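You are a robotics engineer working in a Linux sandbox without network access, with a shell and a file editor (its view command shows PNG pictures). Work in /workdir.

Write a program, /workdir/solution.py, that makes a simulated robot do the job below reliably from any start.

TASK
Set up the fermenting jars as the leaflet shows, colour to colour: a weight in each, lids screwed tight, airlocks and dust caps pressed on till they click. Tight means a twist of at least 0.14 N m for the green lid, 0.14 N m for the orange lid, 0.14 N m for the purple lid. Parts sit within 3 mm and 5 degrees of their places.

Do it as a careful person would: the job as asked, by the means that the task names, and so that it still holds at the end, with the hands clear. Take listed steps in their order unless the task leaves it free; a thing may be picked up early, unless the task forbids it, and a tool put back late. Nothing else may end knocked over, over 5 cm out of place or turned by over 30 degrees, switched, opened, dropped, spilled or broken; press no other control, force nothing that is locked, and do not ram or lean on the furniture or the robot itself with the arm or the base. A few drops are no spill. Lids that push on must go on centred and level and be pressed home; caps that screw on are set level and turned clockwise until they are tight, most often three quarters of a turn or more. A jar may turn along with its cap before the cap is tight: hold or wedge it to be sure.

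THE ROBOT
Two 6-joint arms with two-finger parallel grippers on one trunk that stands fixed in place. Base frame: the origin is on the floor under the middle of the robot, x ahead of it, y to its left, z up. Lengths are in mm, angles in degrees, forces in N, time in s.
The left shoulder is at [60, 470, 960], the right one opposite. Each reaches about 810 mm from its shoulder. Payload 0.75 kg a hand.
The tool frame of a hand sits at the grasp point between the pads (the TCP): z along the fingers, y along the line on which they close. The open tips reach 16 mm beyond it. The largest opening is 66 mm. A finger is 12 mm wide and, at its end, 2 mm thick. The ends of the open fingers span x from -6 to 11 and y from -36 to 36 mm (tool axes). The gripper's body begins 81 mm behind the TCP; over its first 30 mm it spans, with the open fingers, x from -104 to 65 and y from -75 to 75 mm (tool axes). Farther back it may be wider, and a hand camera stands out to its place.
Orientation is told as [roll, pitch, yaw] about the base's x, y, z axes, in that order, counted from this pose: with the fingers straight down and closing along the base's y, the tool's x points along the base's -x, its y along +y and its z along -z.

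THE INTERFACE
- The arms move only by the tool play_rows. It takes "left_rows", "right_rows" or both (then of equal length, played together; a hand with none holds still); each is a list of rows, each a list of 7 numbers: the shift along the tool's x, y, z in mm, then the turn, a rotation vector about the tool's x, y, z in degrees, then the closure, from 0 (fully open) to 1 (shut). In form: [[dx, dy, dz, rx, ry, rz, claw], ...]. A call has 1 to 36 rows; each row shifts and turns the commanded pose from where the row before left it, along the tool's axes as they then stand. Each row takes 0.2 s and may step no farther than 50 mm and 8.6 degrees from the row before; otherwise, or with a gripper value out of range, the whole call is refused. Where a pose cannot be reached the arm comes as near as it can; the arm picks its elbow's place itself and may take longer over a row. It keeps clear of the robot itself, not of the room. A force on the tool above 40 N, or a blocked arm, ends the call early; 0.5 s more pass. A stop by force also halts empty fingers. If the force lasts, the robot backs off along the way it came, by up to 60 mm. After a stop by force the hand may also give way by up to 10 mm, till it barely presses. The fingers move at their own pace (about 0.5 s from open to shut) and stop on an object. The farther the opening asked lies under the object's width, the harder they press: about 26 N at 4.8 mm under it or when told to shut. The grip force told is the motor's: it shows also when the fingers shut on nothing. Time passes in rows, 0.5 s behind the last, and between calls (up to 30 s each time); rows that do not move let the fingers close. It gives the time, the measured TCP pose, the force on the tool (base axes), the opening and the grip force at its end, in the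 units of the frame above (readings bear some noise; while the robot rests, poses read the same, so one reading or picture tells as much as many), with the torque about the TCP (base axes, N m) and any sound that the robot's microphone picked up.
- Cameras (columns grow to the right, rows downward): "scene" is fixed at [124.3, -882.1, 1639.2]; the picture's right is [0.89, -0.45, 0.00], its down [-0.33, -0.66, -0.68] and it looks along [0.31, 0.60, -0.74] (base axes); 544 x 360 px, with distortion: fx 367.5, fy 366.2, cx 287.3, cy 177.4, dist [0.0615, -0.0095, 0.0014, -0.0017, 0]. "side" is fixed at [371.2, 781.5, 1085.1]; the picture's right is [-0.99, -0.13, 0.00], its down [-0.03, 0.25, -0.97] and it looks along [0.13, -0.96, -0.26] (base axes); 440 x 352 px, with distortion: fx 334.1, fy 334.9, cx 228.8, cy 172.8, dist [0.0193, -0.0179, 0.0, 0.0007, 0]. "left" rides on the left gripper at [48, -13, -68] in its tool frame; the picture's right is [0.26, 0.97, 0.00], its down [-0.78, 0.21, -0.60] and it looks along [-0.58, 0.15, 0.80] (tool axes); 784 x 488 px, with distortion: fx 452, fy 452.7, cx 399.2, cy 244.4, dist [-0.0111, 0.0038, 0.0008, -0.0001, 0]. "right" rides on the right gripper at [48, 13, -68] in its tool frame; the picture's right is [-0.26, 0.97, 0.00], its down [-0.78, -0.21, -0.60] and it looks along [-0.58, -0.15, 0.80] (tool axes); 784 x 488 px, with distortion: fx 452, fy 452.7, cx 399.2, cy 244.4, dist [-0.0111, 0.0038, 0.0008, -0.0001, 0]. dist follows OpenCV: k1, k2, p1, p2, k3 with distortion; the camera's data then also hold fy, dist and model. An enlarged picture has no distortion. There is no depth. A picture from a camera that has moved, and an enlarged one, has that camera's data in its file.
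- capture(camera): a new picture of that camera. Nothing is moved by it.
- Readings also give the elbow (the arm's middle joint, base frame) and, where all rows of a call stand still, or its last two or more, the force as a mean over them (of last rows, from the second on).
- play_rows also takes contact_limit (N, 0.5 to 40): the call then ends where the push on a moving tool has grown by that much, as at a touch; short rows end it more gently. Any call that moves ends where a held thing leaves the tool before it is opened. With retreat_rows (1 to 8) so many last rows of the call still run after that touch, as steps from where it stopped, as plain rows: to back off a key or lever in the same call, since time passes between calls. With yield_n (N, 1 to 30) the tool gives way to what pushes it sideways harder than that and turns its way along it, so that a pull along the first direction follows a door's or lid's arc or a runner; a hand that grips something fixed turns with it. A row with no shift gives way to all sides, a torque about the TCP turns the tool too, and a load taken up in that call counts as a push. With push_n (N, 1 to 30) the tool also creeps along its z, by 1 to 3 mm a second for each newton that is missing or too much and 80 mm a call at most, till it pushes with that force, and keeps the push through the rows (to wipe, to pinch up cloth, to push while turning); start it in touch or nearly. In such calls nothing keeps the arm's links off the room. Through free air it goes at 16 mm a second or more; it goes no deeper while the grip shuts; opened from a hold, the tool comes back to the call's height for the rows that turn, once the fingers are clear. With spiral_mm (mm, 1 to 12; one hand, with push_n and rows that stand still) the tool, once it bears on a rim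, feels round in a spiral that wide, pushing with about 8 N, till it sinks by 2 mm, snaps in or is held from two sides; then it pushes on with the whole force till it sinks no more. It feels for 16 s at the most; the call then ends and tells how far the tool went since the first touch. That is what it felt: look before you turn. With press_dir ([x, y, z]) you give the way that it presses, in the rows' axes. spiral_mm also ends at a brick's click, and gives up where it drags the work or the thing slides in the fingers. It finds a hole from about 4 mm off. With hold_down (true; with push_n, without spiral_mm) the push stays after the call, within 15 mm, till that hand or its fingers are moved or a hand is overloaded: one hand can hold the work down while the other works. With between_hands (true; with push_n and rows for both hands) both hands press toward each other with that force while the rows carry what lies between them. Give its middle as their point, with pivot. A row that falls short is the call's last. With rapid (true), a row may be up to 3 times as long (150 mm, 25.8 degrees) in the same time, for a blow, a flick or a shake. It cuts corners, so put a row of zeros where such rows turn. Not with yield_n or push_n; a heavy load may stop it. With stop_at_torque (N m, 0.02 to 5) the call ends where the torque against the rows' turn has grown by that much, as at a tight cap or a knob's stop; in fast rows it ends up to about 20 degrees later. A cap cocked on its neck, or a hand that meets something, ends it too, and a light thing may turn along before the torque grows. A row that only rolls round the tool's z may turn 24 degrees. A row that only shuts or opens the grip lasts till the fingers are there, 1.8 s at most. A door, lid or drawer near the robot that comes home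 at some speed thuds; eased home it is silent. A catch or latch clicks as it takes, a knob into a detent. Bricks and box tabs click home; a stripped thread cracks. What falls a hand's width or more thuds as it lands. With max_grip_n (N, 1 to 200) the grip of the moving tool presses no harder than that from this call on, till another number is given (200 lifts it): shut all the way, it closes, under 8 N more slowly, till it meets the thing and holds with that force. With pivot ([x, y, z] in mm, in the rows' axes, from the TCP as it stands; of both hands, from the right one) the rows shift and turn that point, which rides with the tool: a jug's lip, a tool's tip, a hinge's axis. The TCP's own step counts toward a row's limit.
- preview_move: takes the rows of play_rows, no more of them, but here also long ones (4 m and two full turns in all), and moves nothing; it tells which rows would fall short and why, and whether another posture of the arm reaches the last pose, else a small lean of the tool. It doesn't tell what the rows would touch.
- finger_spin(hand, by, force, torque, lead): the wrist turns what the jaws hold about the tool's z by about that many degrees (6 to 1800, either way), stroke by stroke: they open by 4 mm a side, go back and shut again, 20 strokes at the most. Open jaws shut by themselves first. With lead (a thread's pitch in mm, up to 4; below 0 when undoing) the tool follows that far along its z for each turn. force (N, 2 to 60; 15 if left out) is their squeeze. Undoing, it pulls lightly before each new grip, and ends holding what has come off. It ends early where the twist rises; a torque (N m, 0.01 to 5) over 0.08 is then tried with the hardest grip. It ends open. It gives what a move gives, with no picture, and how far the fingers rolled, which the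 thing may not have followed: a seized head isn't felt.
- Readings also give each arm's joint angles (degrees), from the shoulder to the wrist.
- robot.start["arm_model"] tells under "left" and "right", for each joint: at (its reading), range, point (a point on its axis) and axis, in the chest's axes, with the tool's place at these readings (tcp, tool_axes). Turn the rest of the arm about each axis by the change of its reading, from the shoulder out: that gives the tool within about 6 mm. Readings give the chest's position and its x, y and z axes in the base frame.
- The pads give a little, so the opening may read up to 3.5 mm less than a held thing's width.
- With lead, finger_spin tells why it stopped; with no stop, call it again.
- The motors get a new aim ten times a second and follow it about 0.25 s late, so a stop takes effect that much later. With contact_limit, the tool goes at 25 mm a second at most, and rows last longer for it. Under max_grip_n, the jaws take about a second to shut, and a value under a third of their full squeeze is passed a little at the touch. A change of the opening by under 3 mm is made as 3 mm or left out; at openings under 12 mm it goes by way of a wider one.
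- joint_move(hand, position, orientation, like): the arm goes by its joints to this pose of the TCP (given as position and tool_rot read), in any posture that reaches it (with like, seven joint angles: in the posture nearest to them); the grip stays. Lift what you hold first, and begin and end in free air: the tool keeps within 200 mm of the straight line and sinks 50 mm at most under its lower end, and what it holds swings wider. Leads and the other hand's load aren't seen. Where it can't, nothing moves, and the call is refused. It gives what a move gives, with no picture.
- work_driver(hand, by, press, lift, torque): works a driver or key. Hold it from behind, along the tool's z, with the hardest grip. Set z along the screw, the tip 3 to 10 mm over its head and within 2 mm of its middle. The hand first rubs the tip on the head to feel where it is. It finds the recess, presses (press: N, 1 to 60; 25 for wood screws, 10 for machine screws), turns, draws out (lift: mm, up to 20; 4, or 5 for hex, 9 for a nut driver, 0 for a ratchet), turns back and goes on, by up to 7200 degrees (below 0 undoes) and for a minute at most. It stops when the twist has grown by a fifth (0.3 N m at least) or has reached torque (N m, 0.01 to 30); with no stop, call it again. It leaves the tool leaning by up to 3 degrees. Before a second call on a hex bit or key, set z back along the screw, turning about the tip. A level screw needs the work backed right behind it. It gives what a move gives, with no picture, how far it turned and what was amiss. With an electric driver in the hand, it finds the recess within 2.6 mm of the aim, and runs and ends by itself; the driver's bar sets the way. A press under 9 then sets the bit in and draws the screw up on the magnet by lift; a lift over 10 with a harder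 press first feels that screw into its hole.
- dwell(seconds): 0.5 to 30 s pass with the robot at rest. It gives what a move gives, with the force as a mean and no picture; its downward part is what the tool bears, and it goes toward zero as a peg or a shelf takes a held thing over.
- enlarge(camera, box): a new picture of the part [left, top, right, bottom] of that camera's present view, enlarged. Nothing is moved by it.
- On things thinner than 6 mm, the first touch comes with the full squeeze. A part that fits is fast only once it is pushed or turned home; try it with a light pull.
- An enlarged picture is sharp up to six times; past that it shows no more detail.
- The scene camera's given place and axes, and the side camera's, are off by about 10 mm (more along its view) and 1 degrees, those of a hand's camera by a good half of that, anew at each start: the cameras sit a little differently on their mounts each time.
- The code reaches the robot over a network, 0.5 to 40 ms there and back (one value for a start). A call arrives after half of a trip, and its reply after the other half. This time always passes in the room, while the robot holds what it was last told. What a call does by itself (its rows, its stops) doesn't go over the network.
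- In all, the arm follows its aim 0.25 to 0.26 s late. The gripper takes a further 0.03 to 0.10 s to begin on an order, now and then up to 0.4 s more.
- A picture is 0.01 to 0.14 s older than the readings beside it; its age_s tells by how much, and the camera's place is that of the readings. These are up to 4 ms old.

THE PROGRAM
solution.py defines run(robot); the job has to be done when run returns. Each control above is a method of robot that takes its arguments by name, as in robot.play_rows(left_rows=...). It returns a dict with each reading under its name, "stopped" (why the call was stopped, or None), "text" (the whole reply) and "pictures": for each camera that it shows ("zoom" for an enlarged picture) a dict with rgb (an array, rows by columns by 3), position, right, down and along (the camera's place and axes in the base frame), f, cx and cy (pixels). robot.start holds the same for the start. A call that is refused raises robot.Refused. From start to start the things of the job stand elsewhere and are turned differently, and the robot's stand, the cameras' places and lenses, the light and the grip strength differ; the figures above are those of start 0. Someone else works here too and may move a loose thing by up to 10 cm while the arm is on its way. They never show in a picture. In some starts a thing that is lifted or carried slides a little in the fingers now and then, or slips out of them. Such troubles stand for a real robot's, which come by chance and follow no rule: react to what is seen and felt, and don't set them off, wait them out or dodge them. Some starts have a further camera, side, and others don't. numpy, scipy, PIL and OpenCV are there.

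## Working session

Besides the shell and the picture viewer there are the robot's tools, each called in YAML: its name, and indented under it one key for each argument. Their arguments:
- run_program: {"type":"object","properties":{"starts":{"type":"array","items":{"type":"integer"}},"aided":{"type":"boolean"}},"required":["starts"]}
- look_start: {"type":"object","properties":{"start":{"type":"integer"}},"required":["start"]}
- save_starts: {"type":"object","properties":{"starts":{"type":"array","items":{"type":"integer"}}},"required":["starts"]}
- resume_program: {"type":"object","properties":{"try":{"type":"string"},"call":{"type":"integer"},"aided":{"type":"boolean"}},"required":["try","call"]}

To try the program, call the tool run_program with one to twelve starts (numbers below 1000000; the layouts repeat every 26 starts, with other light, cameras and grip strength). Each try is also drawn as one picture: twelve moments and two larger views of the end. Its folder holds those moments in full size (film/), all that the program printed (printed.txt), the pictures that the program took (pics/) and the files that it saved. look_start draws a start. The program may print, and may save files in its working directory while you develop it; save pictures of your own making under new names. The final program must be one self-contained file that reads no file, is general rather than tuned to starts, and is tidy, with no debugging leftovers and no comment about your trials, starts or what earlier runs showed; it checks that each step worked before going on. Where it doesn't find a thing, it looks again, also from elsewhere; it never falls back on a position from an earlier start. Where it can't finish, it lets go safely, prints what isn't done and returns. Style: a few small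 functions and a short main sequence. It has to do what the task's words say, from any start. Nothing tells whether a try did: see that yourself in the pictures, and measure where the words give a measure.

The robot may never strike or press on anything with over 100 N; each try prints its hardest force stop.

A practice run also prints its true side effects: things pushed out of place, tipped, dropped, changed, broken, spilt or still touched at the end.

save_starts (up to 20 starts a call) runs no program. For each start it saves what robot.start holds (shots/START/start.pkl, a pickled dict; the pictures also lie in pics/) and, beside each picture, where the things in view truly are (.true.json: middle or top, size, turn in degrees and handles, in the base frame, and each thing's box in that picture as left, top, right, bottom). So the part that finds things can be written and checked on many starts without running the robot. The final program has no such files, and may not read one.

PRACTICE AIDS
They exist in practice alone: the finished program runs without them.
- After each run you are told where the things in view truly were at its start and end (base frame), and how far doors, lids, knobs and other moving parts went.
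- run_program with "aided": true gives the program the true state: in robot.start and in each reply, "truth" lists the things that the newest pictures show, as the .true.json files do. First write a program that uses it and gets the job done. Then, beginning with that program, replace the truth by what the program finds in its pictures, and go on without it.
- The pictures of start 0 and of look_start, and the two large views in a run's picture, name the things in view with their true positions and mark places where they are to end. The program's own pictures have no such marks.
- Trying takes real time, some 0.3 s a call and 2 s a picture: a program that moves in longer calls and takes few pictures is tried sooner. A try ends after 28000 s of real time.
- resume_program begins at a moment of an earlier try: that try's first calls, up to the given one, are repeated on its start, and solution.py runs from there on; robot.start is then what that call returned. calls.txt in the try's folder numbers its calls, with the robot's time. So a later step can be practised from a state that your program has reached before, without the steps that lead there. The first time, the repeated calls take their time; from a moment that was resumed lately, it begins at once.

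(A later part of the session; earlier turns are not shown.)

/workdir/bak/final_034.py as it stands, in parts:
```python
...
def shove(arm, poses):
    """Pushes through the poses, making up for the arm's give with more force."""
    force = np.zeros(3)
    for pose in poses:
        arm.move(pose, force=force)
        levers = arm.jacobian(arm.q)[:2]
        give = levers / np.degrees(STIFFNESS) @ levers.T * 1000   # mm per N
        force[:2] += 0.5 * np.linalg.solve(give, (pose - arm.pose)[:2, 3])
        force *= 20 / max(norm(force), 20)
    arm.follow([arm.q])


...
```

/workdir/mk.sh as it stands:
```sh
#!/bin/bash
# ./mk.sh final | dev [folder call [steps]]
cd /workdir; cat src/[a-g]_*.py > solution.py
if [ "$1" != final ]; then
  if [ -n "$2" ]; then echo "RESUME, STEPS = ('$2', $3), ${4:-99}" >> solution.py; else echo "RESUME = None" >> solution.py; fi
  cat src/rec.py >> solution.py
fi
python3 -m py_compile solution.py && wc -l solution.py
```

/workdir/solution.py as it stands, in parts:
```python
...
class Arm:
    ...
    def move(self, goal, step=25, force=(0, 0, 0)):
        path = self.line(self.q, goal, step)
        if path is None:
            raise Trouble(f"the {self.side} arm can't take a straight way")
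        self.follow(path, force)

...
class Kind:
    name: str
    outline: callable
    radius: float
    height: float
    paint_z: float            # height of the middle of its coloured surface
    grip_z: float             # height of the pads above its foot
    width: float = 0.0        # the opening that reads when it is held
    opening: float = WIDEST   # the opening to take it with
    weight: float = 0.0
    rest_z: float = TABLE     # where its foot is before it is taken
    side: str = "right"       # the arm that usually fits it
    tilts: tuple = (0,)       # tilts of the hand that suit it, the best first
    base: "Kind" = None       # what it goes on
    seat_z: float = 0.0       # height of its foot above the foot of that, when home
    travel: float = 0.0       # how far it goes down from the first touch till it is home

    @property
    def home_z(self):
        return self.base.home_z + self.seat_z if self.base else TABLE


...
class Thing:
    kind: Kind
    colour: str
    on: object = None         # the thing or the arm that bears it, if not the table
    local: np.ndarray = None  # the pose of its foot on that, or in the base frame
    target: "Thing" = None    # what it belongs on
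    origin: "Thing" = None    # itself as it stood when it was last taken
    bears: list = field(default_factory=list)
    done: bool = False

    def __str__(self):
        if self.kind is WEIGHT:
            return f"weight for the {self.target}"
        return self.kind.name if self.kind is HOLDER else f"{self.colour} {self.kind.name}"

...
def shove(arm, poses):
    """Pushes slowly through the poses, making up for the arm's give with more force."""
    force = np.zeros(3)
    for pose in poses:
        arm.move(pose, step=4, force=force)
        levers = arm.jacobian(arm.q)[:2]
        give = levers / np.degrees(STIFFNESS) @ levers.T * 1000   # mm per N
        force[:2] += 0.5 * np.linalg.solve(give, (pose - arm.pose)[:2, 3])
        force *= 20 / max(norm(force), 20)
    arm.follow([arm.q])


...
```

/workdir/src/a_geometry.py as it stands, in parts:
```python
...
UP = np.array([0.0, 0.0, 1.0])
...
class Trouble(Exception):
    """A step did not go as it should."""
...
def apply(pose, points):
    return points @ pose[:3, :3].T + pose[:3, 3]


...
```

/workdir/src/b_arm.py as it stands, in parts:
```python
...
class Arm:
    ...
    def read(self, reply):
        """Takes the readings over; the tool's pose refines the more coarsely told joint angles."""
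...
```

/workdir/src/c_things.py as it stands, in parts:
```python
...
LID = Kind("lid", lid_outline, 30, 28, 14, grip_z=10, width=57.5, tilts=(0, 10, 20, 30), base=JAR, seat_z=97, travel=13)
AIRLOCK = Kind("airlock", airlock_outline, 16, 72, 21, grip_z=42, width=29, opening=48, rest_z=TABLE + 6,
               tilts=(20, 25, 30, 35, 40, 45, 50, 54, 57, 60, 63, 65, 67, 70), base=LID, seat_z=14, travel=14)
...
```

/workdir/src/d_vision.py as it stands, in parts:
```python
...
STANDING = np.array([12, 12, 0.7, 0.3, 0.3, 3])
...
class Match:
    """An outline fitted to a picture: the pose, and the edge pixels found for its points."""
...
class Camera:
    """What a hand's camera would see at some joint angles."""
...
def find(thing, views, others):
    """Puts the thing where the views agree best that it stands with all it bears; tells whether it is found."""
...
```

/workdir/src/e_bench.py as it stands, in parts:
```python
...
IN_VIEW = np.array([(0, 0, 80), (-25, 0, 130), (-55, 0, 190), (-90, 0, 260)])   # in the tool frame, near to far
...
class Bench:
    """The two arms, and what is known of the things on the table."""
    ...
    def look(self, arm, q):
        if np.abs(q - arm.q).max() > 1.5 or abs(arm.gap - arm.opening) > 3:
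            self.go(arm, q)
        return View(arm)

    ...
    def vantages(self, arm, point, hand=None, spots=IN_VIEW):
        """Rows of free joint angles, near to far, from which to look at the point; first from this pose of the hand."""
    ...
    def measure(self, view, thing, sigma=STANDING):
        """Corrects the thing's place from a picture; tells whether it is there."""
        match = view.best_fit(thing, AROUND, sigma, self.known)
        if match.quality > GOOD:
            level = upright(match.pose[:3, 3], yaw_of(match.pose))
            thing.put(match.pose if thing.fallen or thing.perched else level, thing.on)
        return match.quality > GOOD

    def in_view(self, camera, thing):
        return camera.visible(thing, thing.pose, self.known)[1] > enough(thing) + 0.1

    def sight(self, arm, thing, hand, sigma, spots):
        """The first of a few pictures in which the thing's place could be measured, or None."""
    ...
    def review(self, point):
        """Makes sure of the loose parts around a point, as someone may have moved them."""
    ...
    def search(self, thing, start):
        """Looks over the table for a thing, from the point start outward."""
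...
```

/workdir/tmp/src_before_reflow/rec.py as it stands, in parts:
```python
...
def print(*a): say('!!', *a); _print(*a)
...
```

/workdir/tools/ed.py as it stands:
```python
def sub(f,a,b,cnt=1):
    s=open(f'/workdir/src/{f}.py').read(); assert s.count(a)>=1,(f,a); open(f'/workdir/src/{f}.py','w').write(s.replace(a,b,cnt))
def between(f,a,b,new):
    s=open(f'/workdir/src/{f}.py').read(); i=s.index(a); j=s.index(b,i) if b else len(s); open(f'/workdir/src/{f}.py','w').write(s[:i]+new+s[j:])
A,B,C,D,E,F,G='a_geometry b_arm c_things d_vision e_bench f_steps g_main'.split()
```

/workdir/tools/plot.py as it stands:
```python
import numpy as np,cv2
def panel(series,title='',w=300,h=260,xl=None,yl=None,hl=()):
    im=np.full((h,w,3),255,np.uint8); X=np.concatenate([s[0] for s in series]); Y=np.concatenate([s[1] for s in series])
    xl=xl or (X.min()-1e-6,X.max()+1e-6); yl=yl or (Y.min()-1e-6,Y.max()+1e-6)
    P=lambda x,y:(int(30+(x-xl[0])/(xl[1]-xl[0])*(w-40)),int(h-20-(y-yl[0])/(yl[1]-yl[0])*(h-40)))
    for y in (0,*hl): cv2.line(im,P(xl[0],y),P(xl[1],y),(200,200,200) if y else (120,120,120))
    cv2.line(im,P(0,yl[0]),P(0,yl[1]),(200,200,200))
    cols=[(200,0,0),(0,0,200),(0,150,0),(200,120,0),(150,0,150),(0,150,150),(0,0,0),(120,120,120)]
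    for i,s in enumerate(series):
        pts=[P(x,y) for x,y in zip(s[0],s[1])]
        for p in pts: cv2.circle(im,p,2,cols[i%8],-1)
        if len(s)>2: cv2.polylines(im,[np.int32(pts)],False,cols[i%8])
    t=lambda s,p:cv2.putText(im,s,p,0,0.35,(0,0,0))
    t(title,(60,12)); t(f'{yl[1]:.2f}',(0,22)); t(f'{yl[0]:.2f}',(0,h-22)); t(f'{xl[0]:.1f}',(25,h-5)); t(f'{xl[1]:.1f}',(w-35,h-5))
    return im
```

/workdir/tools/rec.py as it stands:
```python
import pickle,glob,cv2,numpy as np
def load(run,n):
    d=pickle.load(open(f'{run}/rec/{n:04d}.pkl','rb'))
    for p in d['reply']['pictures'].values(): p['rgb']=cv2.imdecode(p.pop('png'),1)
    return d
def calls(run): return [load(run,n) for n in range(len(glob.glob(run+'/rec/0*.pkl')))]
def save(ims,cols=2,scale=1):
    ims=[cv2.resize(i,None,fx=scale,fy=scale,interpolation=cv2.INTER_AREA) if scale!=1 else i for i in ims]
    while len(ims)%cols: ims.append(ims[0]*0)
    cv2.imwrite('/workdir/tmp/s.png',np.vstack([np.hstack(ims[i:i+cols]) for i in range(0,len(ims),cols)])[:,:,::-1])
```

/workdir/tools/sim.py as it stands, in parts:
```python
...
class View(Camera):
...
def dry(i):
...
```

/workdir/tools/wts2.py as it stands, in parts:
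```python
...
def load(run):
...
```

View /workdir/tmp/s.png

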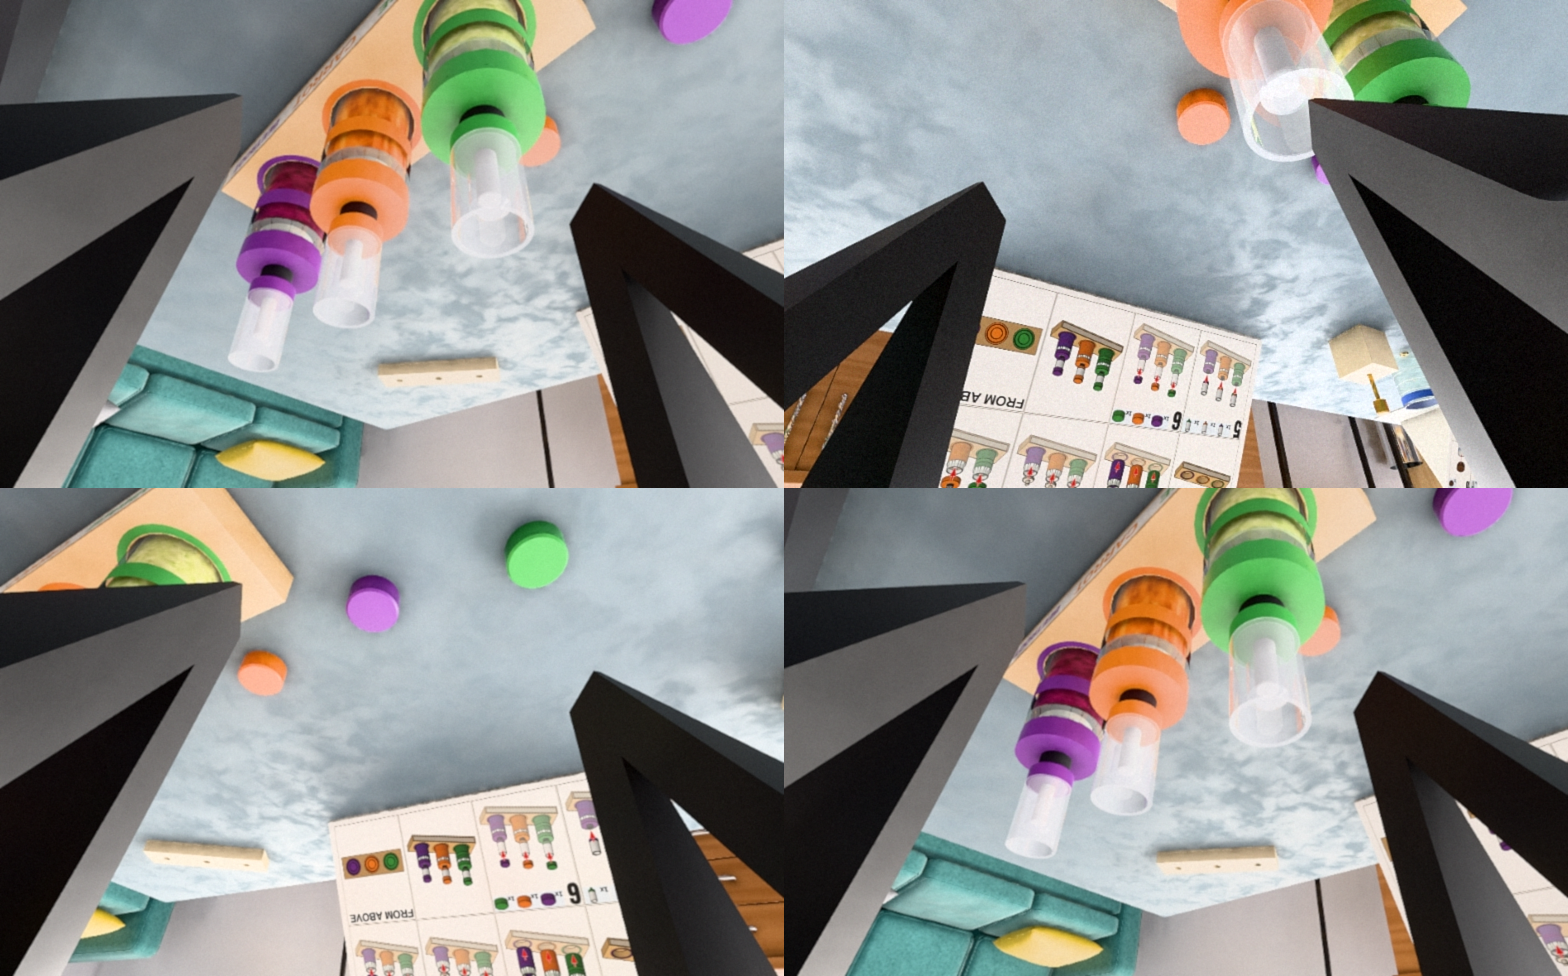

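```bash
cd /workdir && python3 - <<'E'
import sys; sys.path.insert(0,'tools')
from ed import *
between(E, '    def sight(self, arm, thing', '    def review(', '''    def looks(self, arm, thing, hand=None, spots=IN_VIEW):
        """Up to three pictures, taken one by one, that should show the thing."""
        rows = self.vantages(arm, apply(thing.pose, UP * thing.kind.paint_z), hand, spots)
        places = (next((q for q in row if self.in_view(Camera(arm, q, arm.opening), thing)), None) for row in rows)
        return (self.look(arm, q) for q in islice((q for q in places if q is not None), 3))

    def locate(self, arm, thing, hand=None, sigma=STANDING, spots=IN_VIEW):
        """Measures the thing's place, if it can be from this pose of the hand, and gives the picture."""
        for view in self.looks(arm, thing, hand, spots):
            if self.measure(view, thing, sigma) or (thing.on is None and find(thing, [view], self.known)):
                return view
        if thing.seated:   # it may have been moved along with the holder, or be hidden from this arm
            view = self.locate(arm, self.holder)
            misses = takewhile(lambda again: not self.measure(again, thing), self.looks(arm, thing))
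            if len(list(misses)) < 3:
                return view
        if thing.done:
            raise Trouble(f"the {thing} is no longer in its place")
        return self.search(thing, thing.at)

''')
E
for d in runs/03[12]_*; do sed -n '/== fit_one dust cap/,/== slide_back/p' $d/log.txt | grep -c "SEE holder"; done | tr '\n' ' '; cat tools/drift.py | head -30; python3 - <<'E'
import sys; sys.path.insert(0,'/workdir/tools')
import pickle,glob
fs=sorted(glob.glob('/workdir/runs/028_start150/rec/0*.pkl'))
for f in fs[::-1]:
    c=pickle.load(open(f,'rb'))
    if c['name']=='capture':
        for t in c['reply']['truth']:
            if 'weight' in t['name'] or 'carrot' in t['name']: print(t)
        break
E
```

```text
0 0 0 0 0 0 0 0 0 0 0 0 0 0 0 0 0 0 0 1 0 0 1 0 import sys; sys.path.insert(0,'/workdir/tools')
from offl import *
from plot import panel
ims=[]
for run in sys.argv[1:]:
    M=pickle.load(open(run+'/moves.pkl','rb')); rb=types.SimpleNamespace(start=load(run,0)['reply']); a=Arm(rb,'right')
    J=[int(l.split()[0][1:]) for l in open(run+'/log.txt') if ' r jump' in l]
    X=np.array([[m['n'],*difference(a.tool(m['q']),a.tool(m['path'][-1]))] for m in M if m['side']=='right' and len(m['path'])>3 and not np.any(m['force'])])
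    ims.append(panel([(X[:,0],X[:,k].clip(-5,5)) for k in (1,2,3)]+[(np.array(J),np.full(len(J),4.9))],run+' x red y blue z green, jumps orange',w=780,h=240,yl=(-5,5)))
    ims.append(panel([(X[:,0],X[:,k].clip(-1,1)) for k in (4,5,6)],'rot',w=780,h=240,yl=(-1,1)))
save(ims,2)
{'name': 'pickle weight', 'centre': [589.0, -40.0, 841.0], 'size': [42.0, 42.0, 26.0], 'yaw': -159.0, 'tilt': 0, 'foot_top_z': [828.0, 854.0]}
{'name': 'carrot jar', 'centre': [589.0, -40.0, 801.0], 'size': [60.0, 60.0, 110.0], 'yaw': 165.0, 'tilt': 0, 'foot_top_z': [746.0, 856.0]}
{'name': 'pickle weight', 'centre': [607.0, 54.0, 841.0], 'size': [42.0, 42.0, 26.0], 'yaw': 108.0, 'tilt': 0, 'foot_top_z': [828.0, 854.0]}
{'name': 'pickle weight', 'centre': [571.0, -131.0, 841.0], 'size': [42.0, 42.0, 26.0], 'yaw': 121.0, 'tilt': 0, 'foot_top_z': [828.0, 854.0]}
```

```bash
cd /workdir && cat > tools/wts10.py <<'E'
import sys,pickle,glob,re,numpy as np
np.set_printoptions(precision=2,suppress=True,linewidth=200)
rows=[]
for run in sys.argv[1:]:
    try: L=open(run+'/log.txt').read()
    except: continue
    m=[int(x) for x in re.findall(r'== slide_back +call (\d+)',L)]; l=[int(x) for x in re.findall(r'== fit_one lid call (\d+)',L)]; a=[int(x) for x in re.findall(r'== fit_one airlock call (\d+)',L)]
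    if not (m and l and a): continue
    caps=[int(x) for x in re.findall(r'#(\d+) (?:SEE|HELD)',L)]
    S={}
    for n in sorted(set(caps)):
        if n<l[0]-12: continue
        try: c=pickle.load(open(f'{run}/rec/{n:04d}.pkl','rb'))
        except: continue
        T=c['reply'].get('truth') or []
        for j in T:
            if j['name'].endswith(' jar'):
                for w in T:
                    d=np.subtract(w['centre'],j['centre'])
                    if w['name']=='pickle weight' and np.hypot(*d[:2])<10: S.setdefault(j['name'],[]).append((n,d[:2],np.array(j['centre'][:2])))
    for k,s in S.items():
        A=[x for x in s if x[0]<=l[0]+45 and x[0]>=l[0]-1][:1]; B=[x for x in s if a[0]<=x[0]<=m[0]+4][-1:]; C=s[-1:] if s[-1][0]>m[0]+25 else []
        if A and B and C: rows.append(np.r_[A[0][1],B[0][1],C[0][1],C[0][2]-B[0][2]])
R=np.array(rows); print(len(R)); 
for n,d in (('centred',R[:,:2]),('lids',R[:,2:4]-R[:,:2]),('slide',R[:,4:6]-R[:,2:4]),('way',R[:,6:8])): print(n,d.mean(0),d.std(0))
print(np.unique(R[:,4]-R[:,2],return_counts=True))
E
python3 tools/wts10.py runs/025_* runs/026_* runs/027_* runs/028_*
```

```text
123
centred [-0.09 -0.2 ] [0.83 0.87]
lids [-0.03  0.31] [0.87 1.03]
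slide [-0.15 -0.03] [0.61 0.69]
way [219.56 -35.41] [66.91 36.81]
(array([-1.,  0.,  1.]), array([34, 74, 15]))
```

```bash
cd /workdir && python3 - <<'E'
import sys; sys.path.insert(0,'tools')
from ed import *
sub(F, '''    """Pushes slowly through the poses, making up for the arm's give with more force."""''', '''    """Pushes through the poses, making up for the arm's give with more force."""''')
sub(F, "        arm.move(pose, step=4, force=force)\n        levers", "        arm.move(pose, force=force)\n        levers")
E
./mk.sh final; cat tools/sim.py | head -60; python3 tools/sim.py 19 | tail -2; diff solution.py bak/final_034.py; cp solution.py bak/final_043.py
```

```text
1646 solution.py
# kinematic dry run of the whole program on the true layouts: no robot, no vision
import sys,types,time,pickle,copy; sys.path.insert(0,'/workdir/tools')
import os; os.environ['SRC']='a_geometry b_arm c_things d_vision e_bench f_steps'
exec(open('/workdir/tools/offl.py').read())
from layouts import layout
START=pickle.load(open('/workdir/shots/0/start.pkl','rb'))
EV=[]; ST=dict(calls=0,rows=0,pics=0); VERB=os.environ.get('V')
def follow(s,path,force=(0,0,0),rest=2):
    assert all(q is not None for q in path); ST['calls']+=1; ST['rows']+=len(path)+rest
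    if len(path): s.q=np.array(path[-1])
    if s.opening: s.gap=s.opening
    s.twist=0.3 if s.q[5]>-100 and force[2]<-10 else 0
    if force[2]<-10: s.heard='snap'
def jump(s,q): s.q=q
NEAR=[None]
def grip(s,o): s.opening=o; s.gap=o if o else NEAR[0].kind.width; ST['calls']+=1
Arm.follow,Arm.jump,Arm.grip,Arm.wring=follow,jump,grip,lambda s,t:True
_grasp=grasp
def desc(arm,pose): return f"{arm.side[0]} t{np.degrees(np.arccos(np.clip(-pose[2,2],-1,1))):.0f} a{(np.degrees(np.arctan2(-pose[0,1],-pose[1,1]))*-1+180-arm.bearing(pose[:3,3])+180)%360-180:.0f}"
def grasp(bench,arm,thing,pose,roll=None):
    NEAR[0]=thing; _grasp(bench,arm,thing,pose,roll)
    if arm.side!=thing.kind.side: EV.append(f'{thing} by {arm.side}')
    if VERB: print('  grasp',thing,thing.at,desc(arm,pose),arm.q.round())
_release=release
def release(arm,on):
    if VERB: print('    release',arm.held.at,desc(arm,arm.pose),arm.q.round())
    _release(arm,on)
class View(Camera):
    def __init__(s,arm): super().__init__(arm,arm.q,arm.gap); ST['pics']+=1
    def fit(s,thing,guess,sigma,others=(),reaches=None):
        if VERB: print('     see',thing,round(s.visible(thing,guess,others)[1],2),desc(s.arm,s.arm.pose),round(norm(s.pose[:3,3]-guess[:3,3])))
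        return Match(guess,1.)
    def best_fit(s,thing,shifts,sigma,others=()): return s.fit(thing,thing.pose,sigma,others)
_park=park
def park(bench,part,*k):
    a=part.at; _park(bench,part,*k); EV.append(f'park {part.colour[0]}{part.kind.name[0]} {norm(part.at-a):.0f}')
def setup(i,jit=None):
    b=Bench(types.SimpleNamespace(start=START)); T=[true_thing(t) for t in layout(i)]
    for th in [b.holder]+b.parts:
        t=next(t for t in T if t.kind is th.kind and (t.colour==th.colour or t.kind is HOLDER)); T.remove(t); th.local=t.local
    for a in b.arms: a.q=a.joints(HOMES[a.side]); a.gap=66
    rack=[t.at for t in b.parts if t.kind is AIRLOCK]; al=rack[2]-rack[1]
    b.fixtures.append(Block(upright(np.mean(rack,0),np.degrees(np.arctan2(al[1],al[0]))),(98,22),0,761)); return b
def dry(i):
    b=setup(i); EV.clear(); ST.update(calls=0,rows=0,pics=0); t0=time.time(); place=b.holder.pose; w='?'
    try:
        w='bring'; bring_holder(b); EV.append(f'holder w{HOLDER.width} {b.busy.side}')
        for p in b.parts: w=f'fit {p}'; fit_one(b,p.kind)
        w='slide'; slide_back(b); b.withdraw(); res='ok'
    except Exception as e:
        res=f'FAIL {w}: {e!r}'
        if VERB: raise
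    print(i,res,f'{time.time()-t0:.0f}s',ST,EV,flush=True)
if __name__=='__main__':
    for i in (map(int,sys.argv[1:]) if sys.argv[1:] else range(26)): dry(i)
19 ok 20s {'calls': 329, 'rows': 2730, 'pics': 73} ['park ww 85', 'park od 32', 'holder w16 right']
1023,1024c1023,1027
<     def looks(self, arm, thing, hand=None, spots=IN_VIEW):
<         """Up to three pictures, taken one by one, that should show the thing."""
---
>     def locate(self, arm, thing, hand=None, sigma=STANDING, spots=IN_VIEW):
>         """Measures the thing's place, if it can be from this pose of the hand, and gives the picture.
> 
>         A loose thing is searched for. For a seated one that isn't made out, the holder is measured instead.
>         """
1027,1031c1030,1031
<         return (self.look(arm, q) for q in islice((q for q in places if q is not None), 3))
< 
<     def locate(self, arm, thing, hand=None, sigma=STANDING, spots=IN_VIEW):
<         """Measures the thing's place, if it can be from this pose of the hand, and gives the picture."""
<         for view in self.looks(arm, thing, hand, spots):
---
>         for q in islice((q for q in places if q is not None), 3):
>             view = self.look(arm, q)
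1034,1041c1034
<         if thing.seated:   # it may have been moved along with the holder, or be hidden from this arm
<             view = self.locate(arm, self.holder)
<             misses = takewhile(lambda again: not self.measure(again, thing), self.looks(arm, thing))
<             if len(list(misses)) < 3:
<                 return view
<         if thing.done:
<             raise Trouble(f"the {thing} is no longer in its place")
<         return self.search(thing, thing.at)
---
>         return self.locate(arm, self.holder) if thing.seated else self.search(thing, thing.at)
1352,1353d1344
<     if thing.kind is LID and on:   # rolling frees a fingertip that is caught on its rim
<         arm.follow(swing(arm.q, np.r_[arm.q[:5], arm.q[5] - np.copysign(18, arm.q[5])]))
1525c1516
<         way = norm(miss()) > 0.7 + 0.1 * tries and plan_fitting(bench, weight)
---
>         way = norm(miss()) > 0.9 + 0.1 * tries and plan_fitting(bench, weight)
```

```bash
cd /workdir && cat > tmp/t_loc.py <<'E'
import sys; sys.argv=['x']; __name__='x'
exec(open('/workdir/tools/sim.py').read())
_looks=Bench.looks
def looks(b,arm,thing,*a,**k):
    return iter(()) if (thing.kind is AIRLOCK and thing.seated and thing.colour=='purple') else _looks(b,arm,thing,*a,**k)
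Bench.looks=looks; dry(19); Bench.looks=_looks
_bf=View.best_fit
View.best_fit=lambda s,thing,*a,**k: Match(thing.pose,0.) if (thing.kind is LID and thing.done) else _bf(s,thing,*a,**k)
dry(19)
E
python3 tmp/t_loc.py
```

```text
Traceback (most recent call last):
  File "/workdir/tmp/t_loc.py", line 2, in <module>
    exec(open('/workdir/tools/sim.py').read())
    ~~~~^^^^^^^^^^^^^^^^^^^^^^^^^^^^^^^^^^^^^^
  File "<string>", line 4, in <module>
  File "<string>", line 5, in <module>
  File "solution", line 452, in <module>
AttributeError: 'NoneType' object has no attribute '__dict__'. Did you mean: '__dir__'?
```

```bash
cd /workdir && grep -n ': "[A-Z][a-z]*"' src/[a-g]_*.py; python3 - <<'E'
import sys; sys.path.insert(0,'tools')
from ed import *
sub(C,'base: "Kind" = None       #','base: object = None       #')
sub(C,'target: "Thing" = None    #','target: object = None     #')
sub(C,'origin: "Thing" = None    #','origin: object = None     #')
E
./mk.sh final; python3 tmp/t_loc.py; cp solution.py bak/final_043.py
```

```text
src/c_things.py:153:    base: "Kind" = None       # what it goes on
src/c_things.py:180:    target: "Thing" = None    # what it belongs on
src/c_things.py:181:    origin: "Thing" = None    # itself as it stood when it was last taken
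1646 solution.py
19 ok 23s {'calls': 329, 'rows': 2705, 'pics': 73} ['park ww 85', 'park od 32', 'holder w16 right']
19 FAIL fit green airlock: Trouble('the green lid is no longer in its place') 10s {'calls': 200, 'rows': 1666, 'pics': 57} ['park ww 85', 'park od 32', 'holder w16 right']
```

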